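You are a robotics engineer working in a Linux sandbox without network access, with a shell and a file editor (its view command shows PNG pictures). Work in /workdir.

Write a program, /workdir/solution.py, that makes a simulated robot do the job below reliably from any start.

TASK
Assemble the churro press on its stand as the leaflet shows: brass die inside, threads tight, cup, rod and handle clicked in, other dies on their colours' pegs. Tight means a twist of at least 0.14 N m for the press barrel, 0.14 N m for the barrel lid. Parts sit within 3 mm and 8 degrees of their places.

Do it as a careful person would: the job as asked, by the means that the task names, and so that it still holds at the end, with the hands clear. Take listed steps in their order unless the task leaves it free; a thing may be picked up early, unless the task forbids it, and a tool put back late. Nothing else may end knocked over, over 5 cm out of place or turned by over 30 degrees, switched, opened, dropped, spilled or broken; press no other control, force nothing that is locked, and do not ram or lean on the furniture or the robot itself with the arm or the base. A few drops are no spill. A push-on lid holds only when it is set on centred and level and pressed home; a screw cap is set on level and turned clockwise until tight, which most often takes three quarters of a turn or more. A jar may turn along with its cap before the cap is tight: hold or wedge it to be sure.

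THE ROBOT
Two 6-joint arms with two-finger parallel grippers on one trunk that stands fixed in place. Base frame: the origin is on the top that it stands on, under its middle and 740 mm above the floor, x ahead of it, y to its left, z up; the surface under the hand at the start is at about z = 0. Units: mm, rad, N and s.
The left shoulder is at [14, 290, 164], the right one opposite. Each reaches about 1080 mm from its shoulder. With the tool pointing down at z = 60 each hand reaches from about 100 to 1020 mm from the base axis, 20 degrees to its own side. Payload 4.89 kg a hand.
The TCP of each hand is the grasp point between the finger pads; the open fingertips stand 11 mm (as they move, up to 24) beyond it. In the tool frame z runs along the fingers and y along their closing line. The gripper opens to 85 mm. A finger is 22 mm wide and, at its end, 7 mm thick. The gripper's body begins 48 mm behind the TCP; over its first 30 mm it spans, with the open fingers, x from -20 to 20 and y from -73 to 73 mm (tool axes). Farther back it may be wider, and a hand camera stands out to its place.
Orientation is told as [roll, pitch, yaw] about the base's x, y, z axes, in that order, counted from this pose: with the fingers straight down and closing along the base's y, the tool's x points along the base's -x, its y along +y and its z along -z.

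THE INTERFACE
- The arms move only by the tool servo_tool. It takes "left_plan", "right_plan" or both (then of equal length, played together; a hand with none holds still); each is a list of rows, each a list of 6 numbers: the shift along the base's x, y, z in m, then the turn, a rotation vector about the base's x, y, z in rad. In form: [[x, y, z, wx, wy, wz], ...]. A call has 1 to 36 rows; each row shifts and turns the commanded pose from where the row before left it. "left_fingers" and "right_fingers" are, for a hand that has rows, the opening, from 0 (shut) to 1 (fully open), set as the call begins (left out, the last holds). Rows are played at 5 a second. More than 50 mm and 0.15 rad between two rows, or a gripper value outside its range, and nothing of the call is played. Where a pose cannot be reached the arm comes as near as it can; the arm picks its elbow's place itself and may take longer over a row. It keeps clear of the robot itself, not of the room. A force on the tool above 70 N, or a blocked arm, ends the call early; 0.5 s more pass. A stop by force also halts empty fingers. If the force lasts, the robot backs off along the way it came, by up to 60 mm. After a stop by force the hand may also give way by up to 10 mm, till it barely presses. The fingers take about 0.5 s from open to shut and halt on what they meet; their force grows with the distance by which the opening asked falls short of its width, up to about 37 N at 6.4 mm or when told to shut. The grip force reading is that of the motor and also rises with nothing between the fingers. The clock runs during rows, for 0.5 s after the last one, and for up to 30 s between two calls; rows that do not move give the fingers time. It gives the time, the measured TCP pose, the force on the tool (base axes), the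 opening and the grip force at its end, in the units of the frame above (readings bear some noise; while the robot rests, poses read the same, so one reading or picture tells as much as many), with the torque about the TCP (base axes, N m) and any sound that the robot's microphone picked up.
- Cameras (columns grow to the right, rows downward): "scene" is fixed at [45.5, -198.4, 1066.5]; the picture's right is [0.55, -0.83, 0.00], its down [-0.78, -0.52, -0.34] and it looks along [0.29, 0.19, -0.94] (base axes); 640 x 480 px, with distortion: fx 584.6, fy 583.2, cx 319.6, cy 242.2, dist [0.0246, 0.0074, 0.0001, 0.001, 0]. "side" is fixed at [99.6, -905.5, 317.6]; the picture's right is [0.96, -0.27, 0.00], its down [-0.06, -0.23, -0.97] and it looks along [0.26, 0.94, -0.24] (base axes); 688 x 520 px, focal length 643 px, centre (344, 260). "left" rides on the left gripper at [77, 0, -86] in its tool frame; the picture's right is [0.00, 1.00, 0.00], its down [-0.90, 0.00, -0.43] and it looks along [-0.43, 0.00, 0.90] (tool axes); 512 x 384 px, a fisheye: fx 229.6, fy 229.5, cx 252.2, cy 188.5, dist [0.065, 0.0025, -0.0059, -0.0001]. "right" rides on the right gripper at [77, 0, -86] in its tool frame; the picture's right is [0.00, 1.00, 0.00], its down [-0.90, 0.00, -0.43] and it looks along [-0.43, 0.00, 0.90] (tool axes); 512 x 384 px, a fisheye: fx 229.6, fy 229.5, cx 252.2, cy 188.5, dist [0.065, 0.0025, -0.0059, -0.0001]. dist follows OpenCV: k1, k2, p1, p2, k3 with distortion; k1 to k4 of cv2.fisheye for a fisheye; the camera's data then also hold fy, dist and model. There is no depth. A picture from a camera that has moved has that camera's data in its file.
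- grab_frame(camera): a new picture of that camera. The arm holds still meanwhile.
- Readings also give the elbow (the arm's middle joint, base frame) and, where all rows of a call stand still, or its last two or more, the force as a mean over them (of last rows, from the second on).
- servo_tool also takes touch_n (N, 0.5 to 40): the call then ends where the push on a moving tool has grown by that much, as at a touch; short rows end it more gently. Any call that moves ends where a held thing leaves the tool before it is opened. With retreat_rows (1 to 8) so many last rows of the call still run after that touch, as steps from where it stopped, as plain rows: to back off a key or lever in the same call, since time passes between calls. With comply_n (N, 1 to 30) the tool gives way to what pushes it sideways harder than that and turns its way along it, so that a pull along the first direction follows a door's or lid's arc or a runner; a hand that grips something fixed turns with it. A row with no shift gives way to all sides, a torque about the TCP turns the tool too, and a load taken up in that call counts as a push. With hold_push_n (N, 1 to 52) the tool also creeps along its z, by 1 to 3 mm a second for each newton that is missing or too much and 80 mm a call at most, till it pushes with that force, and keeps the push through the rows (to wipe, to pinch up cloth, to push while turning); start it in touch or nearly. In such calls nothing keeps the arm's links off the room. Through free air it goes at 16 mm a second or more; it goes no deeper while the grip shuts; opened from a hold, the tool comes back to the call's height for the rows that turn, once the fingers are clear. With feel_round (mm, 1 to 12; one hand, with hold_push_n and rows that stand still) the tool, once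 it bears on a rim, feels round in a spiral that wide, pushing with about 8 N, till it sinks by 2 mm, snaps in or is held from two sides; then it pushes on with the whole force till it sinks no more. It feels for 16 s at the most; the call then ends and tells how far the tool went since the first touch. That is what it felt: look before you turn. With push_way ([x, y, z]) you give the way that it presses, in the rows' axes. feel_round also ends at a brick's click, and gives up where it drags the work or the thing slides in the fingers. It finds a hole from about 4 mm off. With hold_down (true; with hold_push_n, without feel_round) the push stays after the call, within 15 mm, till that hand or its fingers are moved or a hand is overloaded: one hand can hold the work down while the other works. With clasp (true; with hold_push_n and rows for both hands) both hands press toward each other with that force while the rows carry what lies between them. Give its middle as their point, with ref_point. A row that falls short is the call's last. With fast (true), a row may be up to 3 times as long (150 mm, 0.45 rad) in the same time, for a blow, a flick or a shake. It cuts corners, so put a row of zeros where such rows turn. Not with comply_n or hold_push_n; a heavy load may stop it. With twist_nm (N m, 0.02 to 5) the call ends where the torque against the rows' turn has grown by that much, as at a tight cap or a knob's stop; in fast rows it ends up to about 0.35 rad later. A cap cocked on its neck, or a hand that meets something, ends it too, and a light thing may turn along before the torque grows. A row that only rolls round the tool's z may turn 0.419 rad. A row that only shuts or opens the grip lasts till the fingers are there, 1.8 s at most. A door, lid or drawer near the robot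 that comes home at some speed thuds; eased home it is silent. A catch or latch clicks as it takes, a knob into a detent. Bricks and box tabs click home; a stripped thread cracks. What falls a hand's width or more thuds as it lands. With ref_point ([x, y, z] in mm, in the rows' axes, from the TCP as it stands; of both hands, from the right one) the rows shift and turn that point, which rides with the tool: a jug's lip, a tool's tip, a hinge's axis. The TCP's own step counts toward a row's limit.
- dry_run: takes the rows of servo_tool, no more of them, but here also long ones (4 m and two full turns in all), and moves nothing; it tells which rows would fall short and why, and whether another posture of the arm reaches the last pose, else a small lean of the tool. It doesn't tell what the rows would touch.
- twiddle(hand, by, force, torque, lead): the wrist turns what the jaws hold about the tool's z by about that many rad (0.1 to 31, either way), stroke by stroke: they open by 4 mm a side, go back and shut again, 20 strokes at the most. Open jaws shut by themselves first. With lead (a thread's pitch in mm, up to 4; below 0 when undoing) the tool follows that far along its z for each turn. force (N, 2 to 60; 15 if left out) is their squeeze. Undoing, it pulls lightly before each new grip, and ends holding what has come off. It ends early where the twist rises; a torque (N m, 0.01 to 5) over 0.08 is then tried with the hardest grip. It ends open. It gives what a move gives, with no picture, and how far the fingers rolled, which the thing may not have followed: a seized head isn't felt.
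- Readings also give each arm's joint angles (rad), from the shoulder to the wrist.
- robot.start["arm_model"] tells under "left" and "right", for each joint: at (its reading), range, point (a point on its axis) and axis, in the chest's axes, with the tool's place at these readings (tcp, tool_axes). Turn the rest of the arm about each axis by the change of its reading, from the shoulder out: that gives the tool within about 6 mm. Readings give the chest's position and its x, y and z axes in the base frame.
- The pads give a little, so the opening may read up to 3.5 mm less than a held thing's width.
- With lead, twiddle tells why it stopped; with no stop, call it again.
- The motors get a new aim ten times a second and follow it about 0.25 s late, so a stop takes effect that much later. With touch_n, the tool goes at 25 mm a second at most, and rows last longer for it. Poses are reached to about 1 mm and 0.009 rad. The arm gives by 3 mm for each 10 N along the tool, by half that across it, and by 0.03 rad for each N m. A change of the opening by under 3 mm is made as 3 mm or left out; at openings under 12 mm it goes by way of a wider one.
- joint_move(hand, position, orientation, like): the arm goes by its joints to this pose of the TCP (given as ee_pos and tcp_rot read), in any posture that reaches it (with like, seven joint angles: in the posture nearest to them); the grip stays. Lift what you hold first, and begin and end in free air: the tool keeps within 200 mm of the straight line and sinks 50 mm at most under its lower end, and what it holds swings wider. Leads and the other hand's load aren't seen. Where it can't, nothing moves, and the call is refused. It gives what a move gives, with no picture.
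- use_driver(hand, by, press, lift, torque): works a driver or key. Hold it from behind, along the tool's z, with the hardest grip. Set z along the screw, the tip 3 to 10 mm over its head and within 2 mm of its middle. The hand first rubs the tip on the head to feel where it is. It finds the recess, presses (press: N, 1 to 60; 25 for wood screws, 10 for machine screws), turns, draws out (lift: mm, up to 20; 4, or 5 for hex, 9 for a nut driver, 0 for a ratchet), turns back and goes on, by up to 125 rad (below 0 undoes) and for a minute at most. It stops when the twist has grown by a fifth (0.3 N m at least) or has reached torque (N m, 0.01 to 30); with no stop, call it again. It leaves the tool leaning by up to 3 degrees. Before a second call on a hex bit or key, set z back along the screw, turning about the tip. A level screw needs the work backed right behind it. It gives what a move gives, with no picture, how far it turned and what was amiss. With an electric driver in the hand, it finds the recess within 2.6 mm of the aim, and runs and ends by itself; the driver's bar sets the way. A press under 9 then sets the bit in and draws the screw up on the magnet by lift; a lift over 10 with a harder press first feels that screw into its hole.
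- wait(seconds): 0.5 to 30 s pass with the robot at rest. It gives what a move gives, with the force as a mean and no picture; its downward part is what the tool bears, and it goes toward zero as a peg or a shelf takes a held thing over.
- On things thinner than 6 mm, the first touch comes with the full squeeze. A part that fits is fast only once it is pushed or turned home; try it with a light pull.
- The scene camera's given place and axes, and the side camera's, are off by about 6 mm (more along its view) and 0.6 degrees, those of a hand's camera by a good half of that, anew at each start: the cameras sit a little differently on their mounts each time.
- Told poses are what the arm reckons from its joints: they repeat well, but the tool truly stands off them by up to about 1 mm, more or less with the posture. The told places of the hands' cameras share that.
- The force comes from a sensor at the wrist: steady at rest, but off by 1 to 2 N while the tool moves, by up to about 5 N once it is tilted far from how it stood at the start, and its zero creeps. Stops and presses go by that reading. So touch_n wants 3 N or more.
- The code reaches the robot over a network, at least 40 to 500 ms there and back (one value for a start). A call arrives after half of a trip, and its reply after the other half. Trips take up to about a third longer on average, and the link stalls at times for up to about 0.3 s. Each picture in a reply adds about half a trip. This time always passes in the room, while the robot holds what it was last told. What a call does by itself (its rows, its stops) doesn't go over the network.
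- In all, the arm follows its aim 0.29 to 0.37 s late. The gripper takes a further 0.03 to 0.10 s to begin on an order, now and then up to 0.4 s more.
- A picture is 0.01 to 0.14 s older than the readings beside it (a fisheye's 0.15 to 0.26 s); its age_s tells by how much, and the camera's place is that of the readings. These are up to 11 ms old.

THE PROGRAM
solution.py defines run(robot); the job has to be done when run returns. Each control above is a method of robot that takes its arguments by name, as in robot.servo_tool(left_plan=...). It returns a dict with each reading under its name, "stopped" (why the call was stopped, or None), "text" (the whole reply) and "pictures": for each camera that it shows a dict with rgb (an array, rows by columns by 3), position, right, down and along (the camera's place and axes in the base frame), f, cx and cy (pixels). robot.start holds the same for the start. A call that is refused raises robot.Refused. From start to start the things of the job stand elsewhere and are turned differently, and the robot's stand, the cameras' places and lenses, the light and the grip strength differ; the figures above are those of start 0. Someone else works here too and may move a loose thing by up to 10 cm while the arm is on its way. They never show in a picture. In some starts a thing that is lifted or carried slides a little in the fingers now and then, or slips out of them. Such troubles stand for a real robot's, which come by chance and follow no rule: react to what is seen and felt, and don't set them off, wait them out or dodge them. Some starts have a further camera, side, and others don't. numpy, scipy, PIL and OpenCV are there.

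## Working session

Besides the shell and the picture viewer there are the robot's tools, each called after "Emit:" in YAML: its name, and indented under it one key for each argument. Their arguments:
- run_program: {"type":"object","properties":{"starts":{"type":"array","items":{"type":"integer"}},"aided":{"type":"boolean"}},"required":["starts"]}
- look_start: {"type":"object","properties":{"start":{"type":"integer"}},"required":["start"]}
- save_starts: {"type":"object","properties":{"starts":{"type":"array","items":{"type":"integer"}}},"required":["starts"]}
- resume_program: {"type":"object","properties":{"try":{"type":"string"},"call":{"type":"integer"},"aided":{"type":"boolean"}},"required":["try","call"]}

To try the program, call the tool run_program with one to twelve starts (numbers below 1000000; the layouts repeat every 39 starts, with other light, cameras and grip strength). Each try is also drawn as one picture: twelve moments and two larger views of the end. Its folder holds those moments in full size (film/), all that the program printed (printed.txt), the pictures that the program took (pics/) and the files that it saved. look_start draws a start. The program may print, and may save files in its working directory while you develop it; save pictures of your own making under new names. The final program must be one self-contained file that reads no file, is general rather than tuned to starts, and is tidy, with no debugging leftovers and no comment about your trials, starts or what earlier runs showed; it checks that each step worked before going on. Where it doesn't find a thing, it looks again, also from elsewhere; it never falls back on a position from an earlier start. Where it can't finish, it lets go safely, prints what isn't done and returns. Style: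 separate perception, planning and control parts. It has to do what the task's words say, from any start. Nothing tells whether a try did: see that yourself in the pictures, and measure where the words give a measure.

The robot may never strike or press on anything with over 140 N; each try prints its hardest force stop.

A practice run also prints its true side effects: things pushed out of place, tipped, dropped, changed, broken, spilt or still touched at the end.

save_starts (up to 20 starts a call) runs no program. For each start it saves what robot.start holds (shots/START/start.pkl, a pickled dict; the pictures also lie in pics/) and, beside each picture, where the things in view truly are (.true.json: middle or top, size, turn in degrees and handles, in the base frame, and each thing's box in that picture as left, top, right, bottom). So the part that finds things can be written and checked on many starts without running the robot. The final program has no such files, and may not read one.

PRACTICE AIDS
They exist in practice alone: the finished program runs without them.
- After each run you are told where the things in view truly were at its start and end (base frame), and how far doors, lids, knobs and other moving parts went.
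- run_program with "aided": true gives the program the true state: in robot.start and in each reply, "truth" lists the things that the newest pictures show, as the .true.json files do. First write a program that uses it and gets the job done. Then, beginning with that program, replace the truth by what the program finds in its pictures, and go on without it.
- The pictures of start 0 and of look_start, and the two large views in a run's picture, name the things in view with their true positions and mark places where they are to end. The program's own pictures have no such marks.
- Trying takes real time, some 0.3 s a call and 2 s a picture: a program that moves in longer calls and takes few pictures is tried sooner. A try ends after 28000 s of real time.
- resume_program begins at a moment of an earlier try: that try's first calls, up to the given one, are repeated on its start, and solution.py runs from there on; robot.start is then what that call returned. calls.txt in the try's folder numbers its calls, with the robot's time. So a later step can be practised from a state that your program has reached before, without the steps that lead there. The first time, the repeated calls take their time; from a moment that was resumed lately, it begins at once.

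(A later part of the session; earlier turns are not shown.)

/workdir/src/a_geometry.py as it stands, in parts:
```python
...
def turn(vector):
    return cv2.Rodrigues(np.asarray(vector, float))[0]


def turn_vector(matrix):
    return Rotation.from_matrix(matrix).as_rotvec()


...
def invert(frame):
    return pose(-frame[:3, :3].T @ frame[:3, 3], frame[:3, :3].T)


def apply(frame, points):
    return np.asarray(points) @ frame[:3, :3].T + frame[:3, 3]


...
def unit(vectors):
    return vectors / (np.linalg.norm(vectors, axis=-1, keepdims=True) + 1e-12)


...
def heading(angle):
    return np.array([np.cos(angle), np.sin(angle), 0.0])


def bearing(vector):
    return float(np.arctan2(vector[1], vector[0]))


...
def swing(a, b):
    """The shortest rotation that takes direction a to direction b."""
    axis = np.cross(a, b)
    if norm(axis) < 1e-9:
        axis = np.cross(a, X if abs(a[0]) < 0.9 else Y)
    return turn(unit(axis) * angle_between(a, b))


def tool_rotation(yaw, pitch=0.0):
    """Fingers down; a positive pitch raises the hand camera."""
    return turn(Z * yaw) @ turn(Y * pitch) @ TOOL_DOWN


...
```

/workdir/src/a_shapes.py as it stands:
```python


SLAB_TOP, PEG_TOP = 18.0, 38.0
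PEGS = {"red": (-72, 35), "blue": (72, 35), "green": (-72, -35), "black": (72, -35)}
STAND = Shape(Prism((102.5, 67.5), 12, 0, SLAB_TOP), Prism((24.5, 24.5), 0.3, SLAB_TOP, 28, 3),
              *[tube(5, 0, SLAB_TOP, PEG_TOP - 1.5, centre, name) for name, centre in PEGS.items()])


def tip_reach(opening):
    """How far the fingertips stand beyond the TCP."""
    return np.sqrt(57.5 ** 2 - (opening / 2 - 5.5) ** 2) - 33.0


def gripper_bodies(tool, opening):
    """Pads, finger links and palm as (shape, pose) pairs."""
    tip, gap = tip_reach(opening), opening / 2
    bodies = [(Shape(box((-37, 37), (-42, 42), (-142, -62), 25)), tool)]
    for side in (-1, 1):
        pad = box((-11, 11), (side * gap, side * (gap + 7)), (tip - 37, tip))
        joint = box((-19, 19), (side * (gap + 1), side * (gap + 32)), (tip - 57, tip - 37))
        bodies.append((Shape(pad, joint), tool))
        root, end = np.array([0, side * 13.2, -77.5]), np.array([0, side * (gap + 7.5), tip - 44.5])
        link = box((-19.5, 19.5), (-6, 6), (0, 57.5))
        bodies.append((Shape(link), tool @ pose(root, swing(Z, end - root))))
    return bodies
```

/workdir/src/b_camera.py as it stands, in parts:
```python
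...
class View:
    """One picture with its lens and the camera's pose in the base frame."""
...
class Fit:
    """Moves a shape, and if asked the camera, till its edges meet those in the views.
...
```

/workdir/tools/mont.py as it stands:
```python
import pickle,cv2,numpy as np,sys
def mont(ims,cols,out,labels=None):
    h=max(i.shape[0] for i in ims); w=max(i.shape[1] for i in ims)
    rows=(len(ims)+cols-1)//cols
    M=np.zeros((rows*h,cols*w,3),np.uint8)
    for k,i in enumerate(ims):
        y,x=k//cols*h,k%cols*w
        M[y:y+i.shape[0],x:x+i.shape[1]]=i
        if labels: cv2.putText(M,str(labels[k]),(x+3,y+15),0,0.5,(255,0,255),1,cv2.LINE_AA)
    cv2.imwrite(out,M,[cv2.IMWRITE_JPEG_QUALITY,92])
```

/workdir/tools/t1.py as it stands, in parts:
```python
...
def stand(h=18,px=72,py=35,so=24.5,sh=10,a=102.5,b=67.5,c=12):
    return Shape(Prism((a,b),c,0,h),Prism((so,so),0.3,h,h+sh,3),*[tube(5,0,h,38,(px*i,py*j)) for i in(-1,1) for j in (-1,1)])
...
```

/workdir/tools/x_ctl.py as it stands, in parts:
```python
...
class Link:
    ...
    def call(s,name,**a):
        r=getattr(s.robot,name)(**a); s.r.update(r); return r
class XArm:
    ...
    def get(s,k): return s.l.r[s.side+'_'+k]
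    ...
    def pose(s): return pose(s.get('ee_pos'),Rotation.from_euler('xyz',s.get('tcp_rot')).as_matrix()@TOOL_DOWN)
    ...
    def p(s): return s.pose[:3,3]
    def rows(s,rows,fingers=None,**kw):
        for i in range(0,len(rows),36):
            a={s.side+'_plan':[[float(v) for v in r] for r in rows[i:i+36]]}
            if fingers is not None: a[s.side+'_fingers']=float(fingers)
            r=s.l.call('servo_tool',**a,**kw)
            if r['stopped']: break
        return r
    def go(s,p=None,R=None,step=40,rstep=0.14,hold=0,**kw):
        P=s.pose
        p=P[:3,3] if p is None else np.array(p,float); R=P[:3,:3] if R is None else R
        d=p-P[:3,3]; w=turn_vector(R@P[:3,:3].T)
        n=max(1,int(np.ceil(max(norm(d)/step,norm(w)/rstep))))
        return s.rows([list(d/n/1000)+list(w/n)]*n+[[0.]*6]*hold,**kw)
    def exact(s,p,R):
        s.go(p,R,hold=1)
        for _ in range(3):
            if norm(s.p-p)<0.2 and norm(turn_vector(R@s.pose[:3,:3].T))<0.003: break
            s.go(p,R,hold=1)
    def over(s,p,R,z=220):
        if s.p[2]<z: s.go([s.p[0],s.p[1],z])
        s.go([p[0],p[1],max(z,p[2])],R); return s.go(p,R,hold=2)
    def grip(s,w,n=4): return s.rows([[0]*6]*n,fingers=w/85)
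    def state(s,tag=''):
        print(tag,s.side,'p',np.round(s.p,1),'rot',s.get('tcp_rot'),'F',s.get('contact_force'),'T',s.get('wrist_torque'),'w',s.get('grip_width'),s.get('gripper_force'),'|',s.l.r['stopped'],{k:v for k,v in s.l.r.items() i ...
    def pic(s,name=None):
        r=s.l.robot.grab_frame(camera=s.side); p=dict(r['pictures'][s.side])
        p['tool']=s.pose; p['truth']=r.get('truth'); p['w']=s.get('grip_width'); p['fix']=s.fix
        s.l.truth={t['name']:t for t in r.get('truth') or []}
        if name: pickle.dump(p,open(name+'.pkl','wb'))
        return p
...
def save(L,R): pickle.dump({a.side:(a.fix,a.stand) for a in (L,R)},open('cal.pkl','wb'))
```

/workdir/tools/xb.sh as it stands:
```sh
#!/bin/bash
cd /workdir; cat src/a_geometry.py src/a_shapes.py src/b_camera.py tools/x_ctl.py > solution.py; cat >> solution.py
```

View /workdir/view/a.jpg

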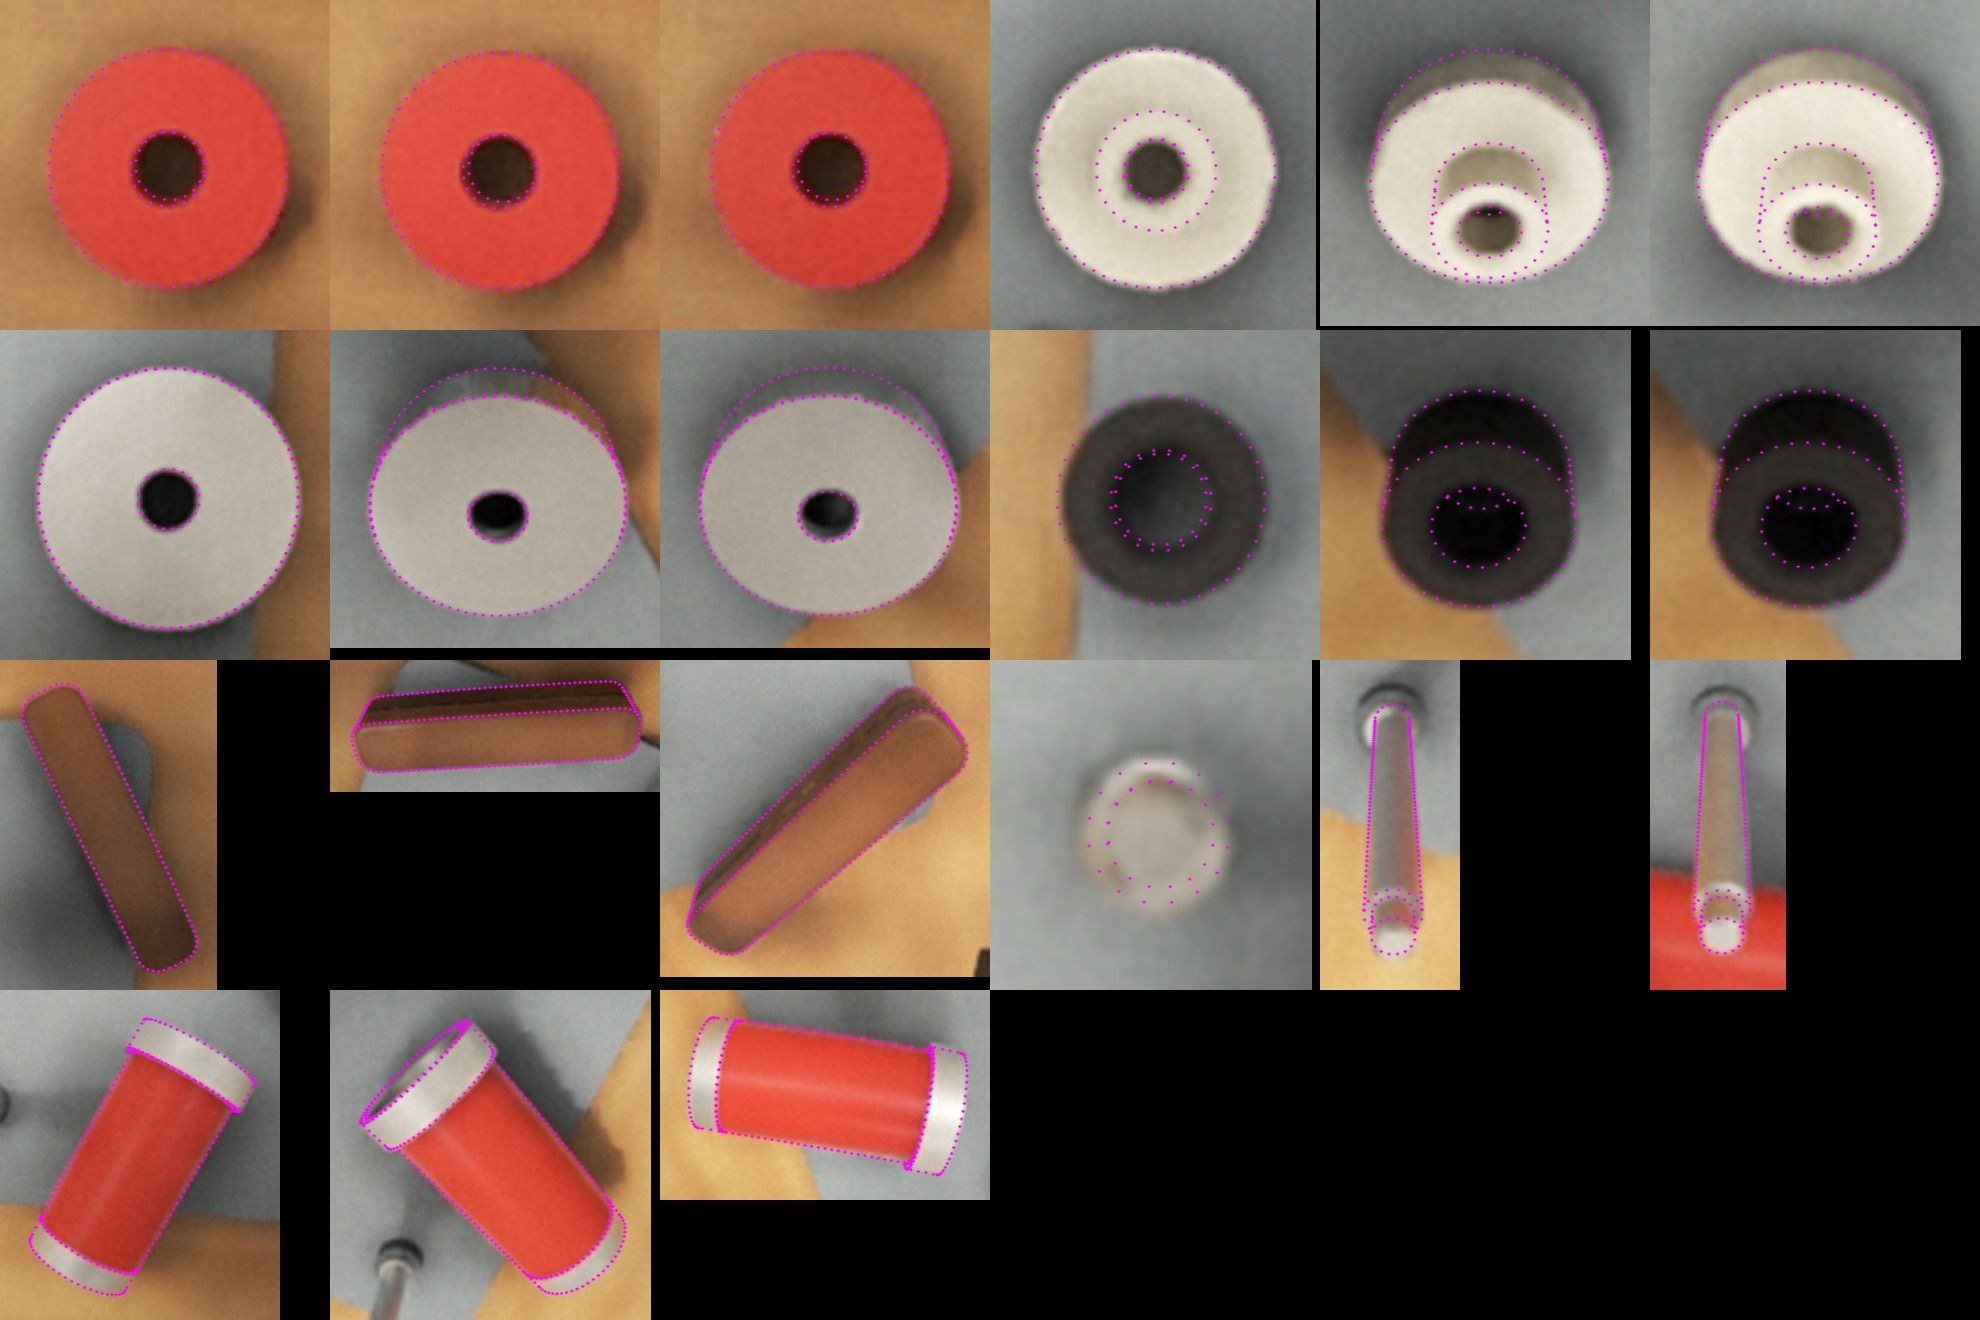

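```bash
cd /workdir; tail -8 runs/006_start0/calls.txt; cat >> tools/x_ctl.py <<'E'
def load(L,R,run='006_start0'):
    d=pickle.load(open(f'/workdir/runs/{run}/cal.pkl','rb'))
    for a in (L,R): a.fix,a.stand=d[a.side]
np.set_printoptions(precision=2,suppress=True,linewidth=200)
E
tools/xb.sh <<'E'
def run(robot):
    l=Link(robot); L=XArm(l,'left'); R=XArm(l,'right'); load(L,R)
    R.go([380,-300,330],tool_rotation(0))
    c=L.stand[:3,3]; yaw=bearing(L.stand[:3,0])-np.pi
    Rt=tool_rotation(yaw)
    L.over(c+[0,0,75],Rt)
    for ax in (0,1,2):
        out=[]
        for d in [0.5]*8+[-0.5]*10+[2,2,-2,-2,1]:
            row=[0]*6; row[ax]=d/1000
            L.rows([row]); out.append(round(L.p[ax]-(c+[0,0,75])[ax],1))
        print(ax,[float(o) for o in out], L.p-c, L.get('tcp_rot'))
    for ax in (3,5):
        out=[]
        for d in [0.004]*6+[-0.004]*8+[0.008]:
            row=[0]*6; row[ax]=d
            L.rows([row]); out.append(round(turn_vector(L.pose[:3,:3]@Rt.T)[ax-3]*1000))
        print(ax,out, L.p-c)
    L.exact(c+[0,0,68],Rt); L.state('hover'); print(c); L.pic('hover')
    r=L.go(c+[0,0,45],Rt,step=2,touch_n=4); L.state('touch'); print(r['text'][:200])
    for k in range(9):
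        r=L.rows([[0,0,-0.001,0,0,0],[0]*6]); L.state(f'push{k}'); print([t for t in r['text'].split('\n') if ':' not in t or 'sound' in t or 'click' in t])
    L.pic('pushed')
E
```

```text
150 228.4 s servo_tool
151 229.9 s servo_tool
152 231.1 s servo_tool
153 233.8 s servo_tool
154 233.9 s grab_frame
155 236.4 s servo_tool
156 236.5 s grab_frame
157 236.6 s grab_frame
```

Emit:
resume_program:
  try: "006_start0"
  call: 157
  aided: true

```text
start 0: the program ran to its end; ended at 348 s after 118 calls; force stops 0; side effects: cp cup is still touched; picture: runs/007_start0/film.png
truly, at the start (base frame, mm): marble stand middle [227.0, 86.0, 19.0], turned 170.0 degrees; red churro die middle [109.0, 231.0, 7.0], turned 157.0 degrees; green churro die middle [309.0, 210.0, 13.0], turned 81.0 degrees; blue churro die middle [264.0, 408.0, 15.0], turned -167.0 degrees; black churro die middle [325.0, 345.0, 15.0], turned -90.0 degrees; brass churro die middle [399.0, 280.0, 15.0], turned 47.0 degrees; piston middle [319.0, -332.0, 21.0], turned -38.0 degrees; buffer ring middle [306.0, -418.0, 16.0], turned -173.0 degrees; nozzle cup middle [425.0, 355.0, 23.0], turned -90.0 degrees; press barrel middle [471.0, -321.0, 35.0], turned -29.0 degrees; piston rod middle [442.0, -395.0, 76.0], turned -93.0 degrees; barrel lid middle [370.0, -223.0, 17.0], turned -81.0 degrees; cross handle middle [256.0, -206.0, 19.0], turned 26.0 degrees; churro press leaflet middle [620.0, 20.0, 133.0], turned -90.0 degrees; churro press board middle [352.0, -315.0, 10.0], turned -93.0 degrees; yellow t-shirt middle [608.0, 435.0, 36.0], its own corners (two of the hem, then the upper outer ends) [[529.0, 430.0, 5.0], [601.0, 439.0, 5.0], [657.0, 336.0, 5.0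], [553.0, 511.0, 5.0]], the middle of its top edge [692.0, 413.0, 9.0], 20% lying open
truly, at the end (base frame, mm): marble stand middle [227.0, 86.0, 19.0], turned 170.0 degrees; red churro die middle [109.0, 231.0, 7.0], turned 157.0 degrees; green churro die middle [309.0, 210.0, 13.0], turned 81.0 degrees; blue churro die middle [264.0, 408.0, 15.0], turned -167.0 degrees; black churro die middle [325.0, 345.0, 15.0], turned -90.0 degrees; brass churro die middle [399.0, 280.0, 15.0], turned 47.0 degrees; piston middle [319.0, -332.0, 21.0], turned -38.0 degrees; buffer ring middle [306.0, -418.0, 16.0], turned -173.0 degrees; nozzle cup middle [228.0, 85.0, 35.0], turned -100.0 degrees; press barrel middle [471.0, -321.0, 35.0], turned -29.0 degrees; piston rod middle [442.0, -395.0, 76.0], turned -93.0 degrees; barrel lid middle [370.0, -223.0, 17.0], turned -81.0 degrees; cross handle middle [256.0, -206.0, 19.0], turned 26.0 degrees; churro press board middle [325.0, 335.0, 4.0], turned -90.0 degrees; churro press board middle [352.0, -315.0, 10.0], turned -93.0 degrees; churro press leaflet middle [620.0, 20.0, 133.0], turned -90.0 degrees
0 [-0.2, 1.1, 1.0, 2.0, 2.6, 2.6, 3.3, 3.9, 3.2, 3.2, 2.4, 2.4, 1.1, 1.1, 1.1, 0.1, -0.7, -1.4, 1.0, 2.5, 1.1, -1.2, -0.3] [-0.26 -0.27 74.35] [-0.001, -0.002, -0.176]
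1 [0.1, 0.0, 1.1, 1.1, 1.1, 2.3, 2.2, 3.2, 3.2, 2.5, 2.5, 1.2, 1.2, 0.4, 0.4, -0.1, -1.1, -1.1, 0.5, 2.4, 0.3, -1.2, -1.1] [ 0.04 -1.07 75.05] [-0.001, -0.002, -0.176]
2 [0.1, 0.7, 1.4, 2.0, 2.0, 2.5, 3.2, 4.0, 3.9, 3.2, 2.8, 2.1, 1.6, 1.3, 0.9, 0.2, -0.2, -0.6, 0.7, 2.8, 1.6, -1.4, -0.2] [-0.36 -0.67 74.75] [-0.001, -0.002, -0.176]
3 [-1, 6, 11, 10, 17, 18, 18, 18, 9, 9, -2, -2, -2, -8, 0] [-0.46 -0.37 75.05]
5 [11, 9, 9, 18, 18, 27, 27, 20, 18, 9, 9, 1, 1, -8, 3] [-0.56 -0.47 75.05]
hover left p [226.4  86.8  68.4] rot [-0.002, 0.0, -0.176] F [-0.1, 0.6, -1.0] T [-0.07, -0.02, 0.01] w 58.1 36.5 | None {}
[227.26  86.37   0.65]
touch left p [227.8  86.5  54.4] rot [0.003, -0.007, -0.176] F [0.3, 0.5, 3.1] T [-0.11, 0.12, 0.01] w 58.1 36.8 | stopped in row 9 (left hand): the force on the tool changed by as much as was asked; the commanded pose now lies on the row's line, as far along as the tool got {}
clock: 338.0
left_ee_pos: [227.8, 86.5, 54.4]
left_tcp_rot: [0.003, -0.007, -0.176]
left_contact_force: [0.3, 0.5, 3.1]
left_wrist_torque: [-0.11, 0.12, 0.01]
left_grip_width: 58.1
left_gripper_force:
push0 left p [228.1  86.2  54.5] rot [0.007, -0.002, -0.176] F [0.5, 0.3, 3.0] T [-0.11, 0.1, 0.01] w 58.1 36.5 | None {}
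[]
push1 left p [228.   86.5  54.4] rot [0.005, -0.004, -0.176] F [0.6, -0.4, 5.2] T [-0.15, 0.04, 0.01] w 58.1 36.9 | None {}
[]
push2 left p [228.3  86.1  54.3] rot [0.005, -0.004, -0.176] F [0.0, 0.6, 8.4] T [-0.11, 0.08, 0.0] w 58.1 37.0 | None {}
[]
push3 left p [228.2  86.1  54.4] rot [0.003, -0.004, -0.176] F [-0.1, 0.1, 11.0] T [-0.15, 0.06, 0.01] w 58.1 37.1 | None {}
[]
push4 left p [228.2  86.1  54.3] rot [0.003, -0.004, -0.176] F [-0.7, 0.3, 14.0] T [-0.09, 0.1, 0.01] w 58.1 36.6 | None {}
[]
push5 left p [228.2  86.   54.3] rot [0.003, -0.004, -0.176] F [-0.6, 0.2, 14.0] T [-0.08, 0.12, 0.01] w 58.1 37.1 | None {}
[]
push6 left p [228.2  86.   54.3] rot [0.005, -0.004, -0.176] F [-1.8, 0.9, 16.8] T [-0.08, 0.07, 0.01] w 58.1 36.3 | None {}
[]
push7 left p [228.3  85.9  54.1] rot [0.007, -0.003, -0.176] F [-2.0, 1.4, 19.5] T [-0.02, 0.14, 0.01] w 58.1 36.6 | None {}
[]
push8 left p [228.4  85.6  53.7] rot [0.009, -0.003, -0.176] F [-2.6, 1.8, 21.4] T [0.03, 0.1, 0.0] w 58.1 37.0 | None {}
[]
```

```bash
cd /workdir; tail -1 runs/007_start0/calls.txt; cat >> tools/x_ctl.py <<'E'
def extra(r):
    known=('left_','right_','chest','clock','truth','pictures','text','stopped','left joints','right joints')
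    return {k:v for k,v in r.items() if not k.startswith(known)}, [t for t in r['text'].split('\n') if not t.startswith(known)]
def tru(A,*names):
    A.pic()
    for n in names:
        t=A.l.truth.get(n); print('   truth',n,t and (t['centre'],t['yaw'],t['tilt'],t['foot_top_z']))
E
tools/xb.sh <<'E'
def run(robot):
    l=Link(robot); L=XArm(l,'left'); R=XArm(l,'right'); load(L,R)
    c=L.stand[:3,3]*[1,1,0]
    for k in range(9):
        r=L.rows([[0,0,-0.0015,0,0,0],[0]*6]); L.state(f'push{k}'); print(extra(r))
        if L.get('contact_force')[2]>50 or 'click' in r['text']: break
    tru(L,'nozzle cup')
    L.rows([[0,0,0.002,0,0,0]]*8,touch_n=40); L.state('pull'); L.rows([[0,0,0.002,0,0,0]]*2); L.state('pull'); tru(L,'nozzle cup','marble stand')
    L.grip(85); L.go(L.p+[0,0,60],hold=2); L.pic('cupin'); tru(L,'nozzle cup')
    p=np.array([399.3,280.4,32.5])
    L.grip(62); L.over(p+[0,0,50],tool_rotation(0)); L.exact(p,tool_rotation(0)); L.state('down'); L.grip(0); L.state('shut'); tru(L,'brass churro die')
    L.over(c+[0,0,90],tool_rotation(0),150); L.exact(c+[0,0,80],tool_rotation(0)); L.pic('diehover'); L.state()
    r=L.go(c+[0,0,55],step=2,touch_n=4); L.state('touch'); tru(L,'brass churro die')
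    r=L.rows([[0]*6]*8,hold_push_n=8); L.state('push'); print(extra(r)); tru(L,'brass churro die')
    L.grip(55); L.go(L.p+[0,0,60],hold=2); L.pic('diein'); tru(L,'brass churro die')
E
```

```text
275 347.8 s grab_frame
```

Emit:
resume_program:
  try: "007_start0"
  call: 275
  aided: true

```text
start 0: the program ran to its end; ended at 396 s after 43 calls; force stops 0; side effects: none; picture: runs/008_start0/film.png
truly, at the start (base frame, mm): marble stand middle [227.0, 86.0, 19.0], turned 170.0 degrees; red churro die middle [109.0, 231.0, 7.0], turned 157.0 degrees; green churro die middle [309.0, 210.0, 13.0], turned 81.0 degrees; blue churro die middle [264.0, 408.0, 15.0], turned -167.0 degrees; black churro die middle [325.0, 345.0, 15.0], turned -90.0 degrees; brass churro die middle [399.0, 280.0, 15.0], turned 47.0 degrees; piston middle [319.0, -332.0, 21.0], turned -38.0 degrees; buffer ring middle [306.0, -418.0, 16.0], turned -173.0 degrees; nozzle cup middle [425.0, 355.0, 23.0], turned -90.0 degrees; press barrel middle [471.0, -321.0, 35.0], turned -29.0 degrees; piston rod middle [442.0, -395.0, 76.0], turned -93.0 degrees; barrel lid middle [370.0, -223.0, 17.0], turned -81.0 degrees; cross handle middle [256.0, -206.0, 19.0], turned 26.0 degrees; churro press leaflet middle [620.0, 20.0, 133.0], turned -90.0 degrees; churro press board middle [352.0, -315.0, 10.0], turned -93.0 degrees; yellow t-shirt middle [608.0, 435.0, 36.0], its own corners (two of the hem, then the upper outer ends) [[529.0, 430.0, 5.0], [601.0, 439.0, 5.0], [657.0, 336.0, 5.0], [553.0, 511.0, 5.0]], the middle of its top edge [692.0, 413.0, 9.0], 20% lying open
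truly, at the end (base frame, mm): marble stand middle [225.0, 87.0, 19.0], turned 170.0 degrees; red churro die middle [109.0, 231.0, 7.0], turned 157.0 degrees; green churro die middle [309.0, 210.0, 13.0], turned 81.0 degrees; blue churro die middle [264.0, 408.0, 15.0], turned -167.0 degrees; black churro die middle [325.0, 345.0, 15.0], turned -90.0 degrees; brass churro die middle [226.0, 86.0, 50.0], turned 48.0 degrees; piston middle [319.0, -332.0, 21.0], turned -38.0 degrees; buffer ring middle [306.0, -418.0, 16.0], turned -173.0 degrees; nozzle cup middle [225.0, 87.0, 34.0], turned -100.0 degrees; press barrel middle [471.0, -321.0, 35.0], turned -29.0 degrees; piston rod middle [442.0, -395.0, 76.0], turned -93.0 degrees; barrel lid middle [370.0, -223.0, 17.0], turned -81.0 degrees; cross handle middle [256.0, -206.0, 19.0], turned 26.0 degrees; churro press board middle [325.0, 335.0, 4.0], turned -90.0 degrees; churro press board middle [352.0, -315.0, 10.0], turned -93.0 degrees; churro press leaflet middle [620.0, 20.0, 133.0], turned -90.0 degrees
 -0.176] F [-1.6, 1.7, 19.1] T [-0.03, 0.09, 0.03] w 58.1 36.8 | None {'heard': 'snap'}
({}, [])
push4 left p [228.6  85.8  45.7] rot [0.007, -0.004, -0.176] F [-1.9, 2.2, 20.9] T [-0.05, 0.15, 0.01] w 58.1 36.3 | None {'heard': 'snap'}
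({}, [])
push5 left p [228.8  85.9  44.1] rot [0.01, -0.005, -0.176] F [0.5, 3.4, 21.2] T [0.04, 0.08, 0.03] w 58.1 36.4 | None {'heard': 'snap'}
({}, [])
push6 left p [228.8  86.   42.5] rot [0.01, -0.005, -0.176] F [0.9, 4.0, 20.7] T [-0.02, 0.19, 0.03] w 57.7 36.4 | None {'heard': 'snap'}
({}, [])
push7 left p [228.9  85.8  41. ] rot [0.01, -0.005, -0.176] F [-0.1, 4.9, 20.8] T [-0.07, 0.07, 0.03] w 57.7 35.9 | None {'heard': 'snap'}
({}, [])
push8 left p [229.1  85.9  39.5] rot [0.009, -0.005, -0.176] F [-1.0, 5.1, 20.1] T [-0.06, -0.05, 0.04] w 57.7 35.9 | None {'heard': 'snap'}
({}, [])
   truth nozzle cup ([227.0, 86.0, 34.0], -100.0, 0, [19.0, 49.0])
pull left p [227.7  86.6  44.2] rot [0.011, 0.0, -0.177] F [0.0, 0.0, -13.2] T [-0.03, 0.02, 0.0] w 57.7 35.5 | None {'heard': 'snap'}
pull left p [227.5  86.7  48.5] rot [0.011, 0.0, -0.177] F [0.2, 0.3, -13.3] T [-0.05, 0.03, -0.01] w 57.7 35.3 | None {'heard': 'snap'}
   truth nozzle cup ([225.0, 87.0, 43.0], -100.0, 0, [28.0, 58.0])
   truth marble stand ([225.0, 87.0, 28.0], 170.0, 0, [9.0, 47.0])
   truth nozzle cup ([225.0, 87.0, 34.0], -100.0, 0, [19.0, 49.0])
down left p [399.7 280.4  32.9] rot [0.004, -0.001, -0.002] F [0.7, 0.0, 0.0] T [0.01, 0.12, 0.01] w 62.3 0.1 | None {'heard': 'snap'}
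shut left p [399.7 280.4  33. ] rot [0.004, -0.001, -0.002] F [0.0, 0.9, 1.1] T [-0.13, 0.08, 0.02] w 40.2 36.4 | None {'heard': 'snap'}
   truth brass churro die ([399.0, 280.0, 15.0], 47.0, 0, [8.0, 22.0])
 left p [227.4  85.9  79.8] rot [0.002, 0.0, -0.002] F [-0.1, 0.6, -1.7] T [-0.07, -0.01, 0.0] w 40.2 37.1 | None {'heard': 'snap'}
touch left p [227.3  86.2  72.6] rot [0.002, 0.0, -0.002] F [0.4, 0.3, -2.1] T [-0.01, 0.09, 0.02] w 40.2 36.7 | stopped in row 7 (left hand): the force on the tool changed by as much as was asked; the commanded pose now lies on the row's line, as far along as the tool got {'heard': 'snap'}
   truth brass churro die ([226.0, 86.0, 55.0], 48.0, 0, [48.0, 62.0])
push left p [227.3  86.6  71.1] rot [0.002, 0.0, -0.002] F [-1.2, 2.1, 6.6] T [0.01, 0.16, 0.03] w 40.2 36.9 | None {'heard': 'snap'}
({}, [])
   truth brass churro die ([226.0, 86.0, 53.0], 48.0, 0, [46.0, 60.0])
   truth brass churro die ([226.0, 86.0, 50.0], 48.0, 0, [43.0, 57.0])
```

```bash
cd /workdir; head -8 runs/008_start0/printed.txt | cut -c1-220; cat > tools/t4.py <<'E'
exec(open('/workdir/tools/lib.py').read())
D=sys.argv[1]
N=sys.argv[2:]
ims=[]
for n in N:
    im=pickle.load(open(f'/workdir/runs/{D}/{n}.pkl','rb'))['rgb'][...,::-1]
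    ims.append(cv2.resize(im[70:330,122:382],None,fx=1.8,fy=1.8,interpolation=cv2.INTER_CUBIC))
mont(ims,4,'view/a.jpg',N)
E
python3 tools/t4.py 008_start0 cupin diehover diein
```

```text
push0 left p [227.9  85.9  52. ] rot [0.007, -0.002, -0.176] F [-4.1, 2.9, 20.8] T [-0.07, 0.01, 0.03] w 58.1 36.8 | None {'heard': 'snap'}
({'heard': 'snap'}, ['heard: snap'])
push1 left p [228.2  85.9  50.7] rot [0.007, -0.004, -0.176] F [-2.3, 1.5, 21.5] T [0.01, 0.05, 0.02] w 58.1 36.6 | None {'heard': 'snap'}
({}, [])
push2 left p [228.4  86.2  49.1] rot [0.007, -0.004, -0.176] F [-3.0, 1.4, 20.5] T [0.05, 0.0, 0.01] w 58.1 37.3 | None {'heard': 'snap'}
({}, [])
push3 left p [228.6  85.9  47.1] rot [0.007, -0.004, -0.176] F [-1.6, 1.7, 19.1] T [-0.03, 0.09, 0.03] w 58.1 36.8 | None {'heard': 'snap'}
({}, [])
```

View /workdir/view/a.jpg

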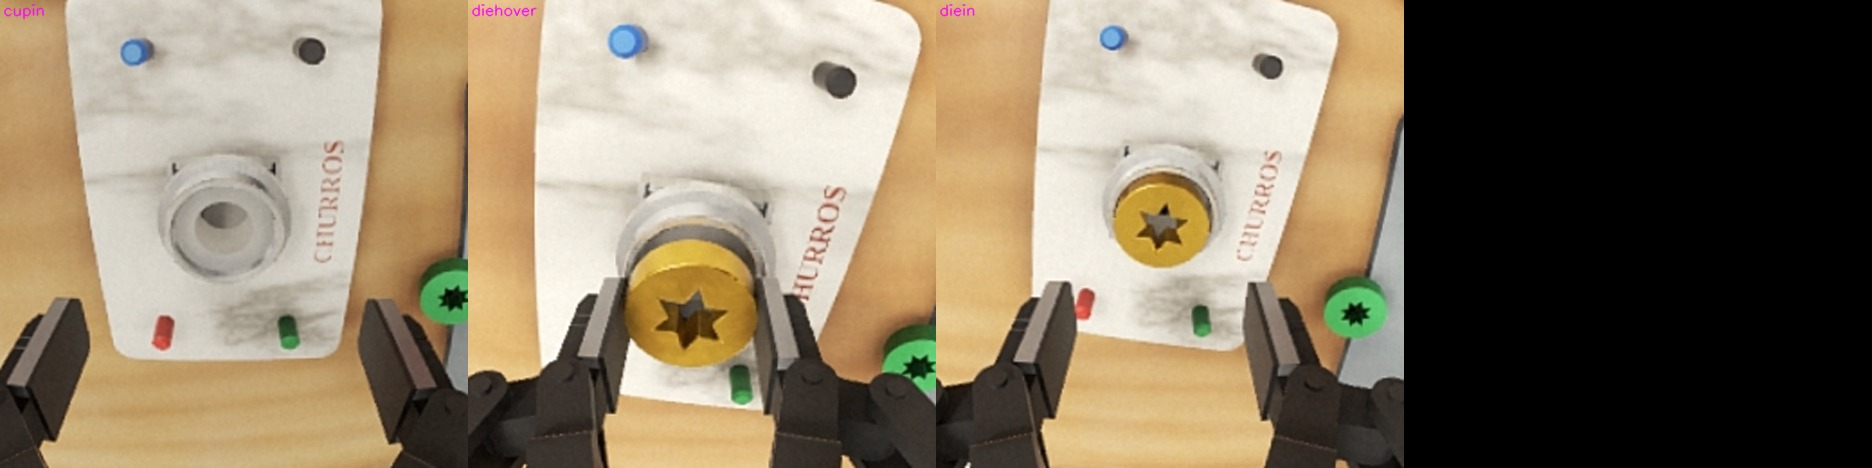

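```bash
cd /workdir; tail -1 runs/008_start0/calls.txt; sed -i 's/r=getattr(s.robot,name)(\*\*a); s.r.update(r); return r/r=getattr(s.robot,name)(**a); s.r.pop("heard",None); s.r.update(r); return r/' tools/x_ctl.py
tools/xb.sh <<'E'
def run(robot):
    l=Link(robot); L=XArm(l,'left'); R=XArm(l,'right'); load(L,R)
    L.over([330,250,260],tool_rotation(0)); L.grip(70)
    yaw=np.radians(-29); a=heading(yaw)
    p=np.array([471,-321,35])-22*a+[0,0,2]
    R.grip(66); R.over(p+[0,0,130],tool_rotation(yaw,0.05)); R.go(p,step=5,touch_n=6); R.state('down'); R.grip(0); R.state('shut')
    B=pose(np.array([471,-321,35])-55*unit(a+[0,0,-.05]),swing(Z,unit(a+[0,0,-.05])))
    G=invert(R.pose)@B
    R.go(R.p+[0,0,170],hold=2); R.pic('barrelheld'); R.state()
    # handover
    axis=unit(np.array([0,1,1.])); zt=unit(np.array([0,1,-1.]))
    Rr=np.column_stack([-axis,np.cross(zt,-axis),zt])
    R.go([380,-200,230],tool_rotation(1.0)); R.go([380,-30,170],Rr,hold=2); R.state('present')
    B=R.pose@G; top=apply(B,[0,0,110]); ax=B[:3,2]; print(top,ax)
    xl=unit(np.cross(X,-ax))*1; 
    if xl[2]<0: xl=-xl
    Rl=np.column_stack([xl,np.cross(-ax,xl),-ax])
    L.go(top+ax*60,Rl,hold=2); L.state('pre'); L.pic('handover0'); R.pic('handover1')
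    print(robot.dry_run(left_plan=[list(-ax*0.065)+[0,0,0]])['text'])
    L.go(top-ax*2,step=5,touch_n=6); L.state('at'); L.grip(0); L.state('shut'); R.state()
    R.grip(75); R.go(R.p-zt*90); R.state(); L.state(); L.pic('barrelheld2')
    R.over([350,-300,300],tool_rotation(0),200)
    L.go([300,86,220],tool_rotation(0),hold=2); L.pic('barrelheld3'); tru(L,'press barrel','marble stand'); L.state()
E
```

```text
318 396.0 s grab_frame
```

Emit:
resume_program:
  try: "008_start0"
  call: 318
  aided: true

```text
start 0: the program ran to its end; ended at 443 s after 27 calls; force stops 0; side effects: cp barrel is still touched; picture: runs/009_start0/film.png
truly, at the start (base frame, mm): marble stand middle [227.0, 86.0, 19.0], turned 170.0 degrees; red churro die middle [109.0, 231.0, 7.0], turned 157.0 degrees; green churro die middle [309.0, 210.0, 13.0], turned 81.0 degrees; blue churro die middle [264.0, 408.0, 15.0], turned -167.0 degrees; black churro die middle [325.0, 345.0, 15.0], turned -90.0 degrees; brass churro die middle [399.0, 280.0, 15.0], turned 47.0 degrees; piston middle [319.0, -332.0, 21.0], turned -38.0 degrees; buffer ring middle [306.0, -418.0, 16.0], turned -173.0 degrees; nozzle cup middle [425.0, 355.0, 23.0], turned -90.0 degrees; press barrel middle [471.0, -321.0, 35.0], turned -29.0 degrees; piston rod middle [442.0, -395.0, 76.0], turned -93.0 degrees; barrel lid middle [370.0, -223.0, 17.0], turned -81.0 degrees; cross handle middle [256.0, -206.0, 19.0], turned 26.0 degrees; churro press leaflet middle [620.0, 20.0, 133.0], turned -90.0 degrees; churro press board middle [352.0, -315.0, 10.0], turned -93.0 degrees; yellow t-shirt middle [608.0, 435.0, 36.0], its own corners (two of the hem, then the upper outer ends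) [[529.0, 430.0, 5.0], [601.0, 439.0, 5.0], [657.0, 336.0, 5.0], [553.0, 511.0, 5.0]], the middle of its top edge [692.0, 413.0, 9.0], 20% lying open
truly, at the end (base frame, mm): marble stand middle [225.0, 87.0, 19.0], turned 170.0 degrees; red churro die middle [109.0, 231.0, 7.0], turned 157.0 degrees; green churro die middle [309.0, 210.0, 13.0], turned 81.0 degrees; blue churro die middle [264.0, 408.0, 15.0], turned -167.0 degrees; black churro die middle [325.0, 345.0, 15.0], turned -90.0 degrees; brass churro die middle [226.0, 86.0, 50.0], turned 48.0 degrees; piston middle [319.0, -332.0, 21.0], turned -38.0 degrees; buffer ring middle [306.0, -418.0, 16.0], turned -173.0 degrees; nozzle cup middle [225.0, 87.0, 34.0], turned -100.0 degrees; press barrel middle [301.0, 86.0, 166.0], turned 180.0 degrees; piston rod middle [442.0, -395.0, 76.0], turned -94.0 degrees; barrel lid middle [370.0, -223.0, 17.0], turned -81.0 degrees; cross handle middle [256.0, -206.0, 19.0], turned 26.0 degrees; churro press board middle [352.0, -315.0, 10.0], turned -94.0 degrees; churro press board middle [325.0, 335.0, 4.0], turned -90.0 degrees; churro press leaflet middle [620.0, 20.0, 133.0], turned -90.0 degrees
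down right p [ 452.  -310.9   37.3] rot [0.002, 0.051, -0.503] F [0.0, 0.2, -0.6] T [-0.03, -0.01, 0.03] w 66.1 0.1 | None {}
shut right p [ 451.8 -310.9   37.5] rot [0.002, 0.05, -0.509] F [-0.6, 0.3, -0.3] T [-0.01, -0.01, 0.01] w 50.0 36.5 | None {}
 right p [ 451.9 -310.3  207.7] rot [0.002, 0.052, -0.51] F [-0.1, 0.2, -2.4] T [-0.02, 0.01, 0.0] w 50.0 36.8 | None {}
present right p [379.9 -31.1 169.9] rot [-0.004, -0.782, 1.574] F [2.0, -1.3, -2.0] T [0.13, 0.05, 0.16] w 50.0 36.1 | None {}
[379.04  24.37 223.01] [-0.01  0.71  0.7 ]
pre left p [378.4  66.5 264.7] rot [0.0, 0.783, 1.573] F [0.0, 3.6, 0.3] T [-0.33, 0.03, -0.02] w 70.0 0.1 | None {}
every row is in reach
at left p [378.   23.7 222.2] rot [0.0, 0.783, 1.573] F [-0.4, 3.3, 0.7] T [-0.25, -0.01, 0.04] w 70.0 0.0 | None {}
shut left p [379.   24.4 222.4] rot [-0.009, 0.784, 1.569] F [2.3, 4.2, 2.1] T [-0.22, -0.01, 0.06] w 50.4 36.8 | None {}
 right p [379.1 -31.2 168.9] rot [-0.009, -0.782, 1.581] F [-0.6, -2.6, -3.1] T [0.08, -0.06, 0.24] w 50.0 36.7 | None {}
 right p [380.4 -94.2 233. ] rot [-0.003, -0.79, 1.568] F [2.2, -0.9, -0.8] T [0.16, 0.1, 0.17] w 75.2 0.1 | None {}
 left p [378.2  23.5 221.3] rot [-0.007, 0.782, 1.569] F [-0.3, 2.4, 0.0] T [-0.18, -0.01, 0.02] w 50.4 37.2 | None {}
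   truth press barrel ([301.0, 86.0, 166.0], 180.0, 1, [110.0, 221.0])
   truth marble stand ([225.0, 87.0, 19.0], 170.0, 0, [0.0, 38.0])
 left p [300.4  86.4 220.2] rot [0.009, 0.004, 0.002] F [0.8, 0.2, -0.4] T [-0.01, 0.13, 0.0] w 50.4 36.4 | None {}
```

```bash
cd /workdir; tail -1 runs/009_start0/calls.txt
tools/xb.sh <<'E'
def run(robot):
    l=Link(robot); L=XArm(l,'left'); R=XArm(l,'right'); load(L,R)
    v=View(L.pic(),L.fix,gripper_bodies(L.pose,50))
    s0=L.stand
    f=Fit([v],STAND,lambda x: pose(s0[:3,3]+[x[0],x[1],0],s0[:3,:3]@turn(Z*x[2])),[3,3,.03],[6,4,2,1.5])
    c=f.pose[:3,3]*[1,1,0]; print(c,f.support); L.stand=f.pose; save(L,R)
    Rt=tool_rotation(0)
    L.go(c+[0,0,185],Rt); L.exact(c+[-0.5,0,172],Rt); L.pic('hover'); L.state('hover'); tru(L,'press barrel')
    L.rows([[0,0,-.002,0,0,0]]*20,touch_n=4); L.state('touch'); tru(L,'press barrel')
    r=L.rows([[0]*6]*6,hold_push_n=6); L.state('push'); tru(L,'press barrel')
    r=l.call('twiddle',hand='left',by=12,force=30,torque=0.25,lead=3); L.state('twiddled'); print(extra(r)); tru(L,'press barrel','marble stand','brass churro die')
    L.grip(80); L.go(L.p+[0,0,60],hold=2); L.pic('barrelon'); tru(L,'press barrel','marble stand')
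E
```

```text
345 442.7 s grab_frame
```

Emit:
resume_program:
  try: "009_start0"
  call: 345
  aided: true

```text
start 0: the program ran to its end; ended at 487 s after 18 calls; force stops 0; side effects: none; picture: runs/010_start0/film.png
truly, at the start (base frame, mm): marble stand middle [227.0, 86.0, 19.0], turned 170.0 degrees; red churro die middle [109.0, 231.0, 7.0], turned 157.0 degrees; green churro die middle [309.0, 210.0, 13.0], turned 81.0 degrees; blue churro die middle [264.0, 408.0, 15.0], turned -167.0 degrees; black churro die middle [325.0, 345.0, 15.0], turned -90.0 degrees; brass churro die middle [399.0, 280.0, 15.0], turned 47.0 degrees; piston middle [319.0, -332.0, 21.0], turned -38.0 degrees; buffer ring middle [306.0, -418.0, 16.0], turned -173.0 degrees; nozzle cup middle [425.0, 355.0, 23.0], turned -90.0 degrees; press barrel middle [471.0, -321.0, 35.0], turned -29.0 degrees; piston rod middle [442.0, -395.0, 76.0], turned -93.0 degrees; barrel lid middle [370.0, -223.0, 17.0], turned -81.0 degrees; cross handle middle [256.0, -206.0, 19.0], turned 26.0 degrees; churro press leaflet middle [620.0, 20.0, 133.0], turned -90.0 degrees; churro press board middle [352.0, -315.0, 10.0], turned -93.0 degrees; yellow t-shirt middle [608.0, 435.0, 36.0], its own corners (two of the hem, then the upper outer ends) [[529.0, 430.0, 5.0], [601.0, 439.0, 5.0], [657.0, 336.0, 5.0], [553.0, 511.0, 5.0]], the middle of its top edge [692.0, 413.0, 9.0], 20% lying open
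truly, at the end (base frame, mm): marble stand middle [225.0, 87.0, 19.0], turned 170.0 degrees; red churro die middle [109.0, 231.0, 7.0], turned 157.0 degrees; green churro die middle [309.0, 210.0, 13.0], turned 81.0 degrees; blue churro die middle [264.0, 408.0, 15.0], turned -167.0 degrees; black churro die middle [325.0, 345.0, 15.0], turned -90.0 degrees; brass churro die middle [226.0, 86.0, 50.0], turned 48.0 degrees; piston middle [319.0, -332.0, 21.0], turned -38.0 degrees; buffer ring middle [306.0, -418.0, 16.0], turned -173.0 degrees; nozzle cup middle [225.0, 87.0, 34.0], turned -101.0 degrees; press barrel middle [225.0, 87.0, 96.0], turned -10.0 degrees; piston rod middle [442.0, -395.0, 76.0], turned -94.0 degrees; barrel lid middle [370.0, -223.0, 17.0], turned -81.0 degrees; cross handle middle [256.0, -206.0, 19.0], turned 26.0 degrees; churro press board middle [352.0, -315.0, 10.0], turned -94.0 degrees; churro press board middle [325.0, 335.0, 4.0], turned -90.0 degrees; churro press leaflet middle [620.0, 20.0, 133.0], turned -90.0 degrees
[225.3   86.93   0.  ] 0.6280604600906372
hover left p [225.6  87.1 171.6] rot [0.0, 0.0, 0.002] F [0.2, 0.9, -0.5] T [-0.11, 0.05, 0.02] w 50.4 36.5 | None {}
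   truth press barrel ([227.0, 87.0, 117.0], 180.0, 0, [62.0, 172.0])
touch left p [224.7  87.4 154.9] rot [0.002, 0.002, 0.002] F [-0.4, 1.2, 0.7] T [-0.08, 0.17, 0.06] w 50.4 37.1 | stopped in row 10 (left hand): the force on the tool changed by as much as was asked; the commanded pose now lies on the row's line, as far along as the tool got {'heard': 'pop'}
   truth press barrel ([226.0, 87.0, 100.0], 180.0, 0, [45.0, 155.0])
push left p [224.6  87.4 154.9] rot [0.002, 0.0, 0.002] F [-1.1, 2.0, 6.1] T [-0.03, 0.2, 0.06] w 50.4 36.4 | None {}
   truth press barrel ([226.0, 87.0, 100.0], 180.0, 0, [45.0, 155.0])
twiddled left p [225.1  87.6 150.6] rot [-0.019, -0.001, 2.967] F [-0.5, 1.4, -0.3] T [0.09, 0.02, 0.03] w 50.4 36.1 | it has come off its thread and is still held {}
({'fingers rolled': 9.599, 'strokes': 4}, ['fingers rolled: 9.599', 'strokes: 4'])
   truth press barrel ([225.0, 87.0, 96.0], -10.0, 0, [41.0, 151.0])
   truth marble stand ([225.0, 87.0, 19.0], 170.0, 0, [0.0, 38.0])
   truth brass churro die ([226.0, 86.0, 50.0], 48.0, 0, [43.0, 57.0])
   truth press barrel ([225.0, 87.0, 96.0], -10.0, 0, [41.0, 151.0])
   truth marble stand ([225.0, 87.0, 19.0], 170.0, 0, [0.0, 38.0])
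```

```bash
cd /workdir; tail -9 runs/010_start0/calls.txt
tools/xb.sh <<'E'
def run(robot):
    l=Link(robot); L=XArm(l,'left'); R=XArm(l,'right'); load(L,R)
    tot=0
    for stroke in range(4):
        L.grip(62); q=L.get('joint angles')[6]; n=int((2.9-q)/0.4)
        L.rows([[0,0,0,0,0,0.4]]*n); L.grip(0); L.state('regrip')
        while L.get('joint angles')[6]>-2.1:
            r=L.rows([[0,0,0,0,0,-0.14]]*5,hold_push_n=5,twist_nm=0.25); tot+=0.7
            print(round(tot,1),L.p,L.get('contact_force'),L.get('wrist_torque'),r['stopped'],r.get('heard'))
            if r['stopped']: break
        tru(L,'press barrel','marble stand')
        if r['stopped']: break
    for k in range(6):
        r=L.rows([[0,0,0,0,0,-0.03]]*1+[[0]*6]*2)
        print(L.p,L.get('tcp_rot'),L.get('contact_force'),L.get('wrist_torque'),r['stopped'],r.get('heard'))
    tru(L,'press barrel','marble stand')
E
```

```text
355 451.7 s grab_frame
356 453.6 s servo_tool
357 453.7 s grab_frame
358 483.8 s twiddle
359 483.9 s grab_frame
360 485.6 s servo_tool
361 487.1 s servo_tool
362 487.1 s grab_frame
363 487.2 s grab_frame
```

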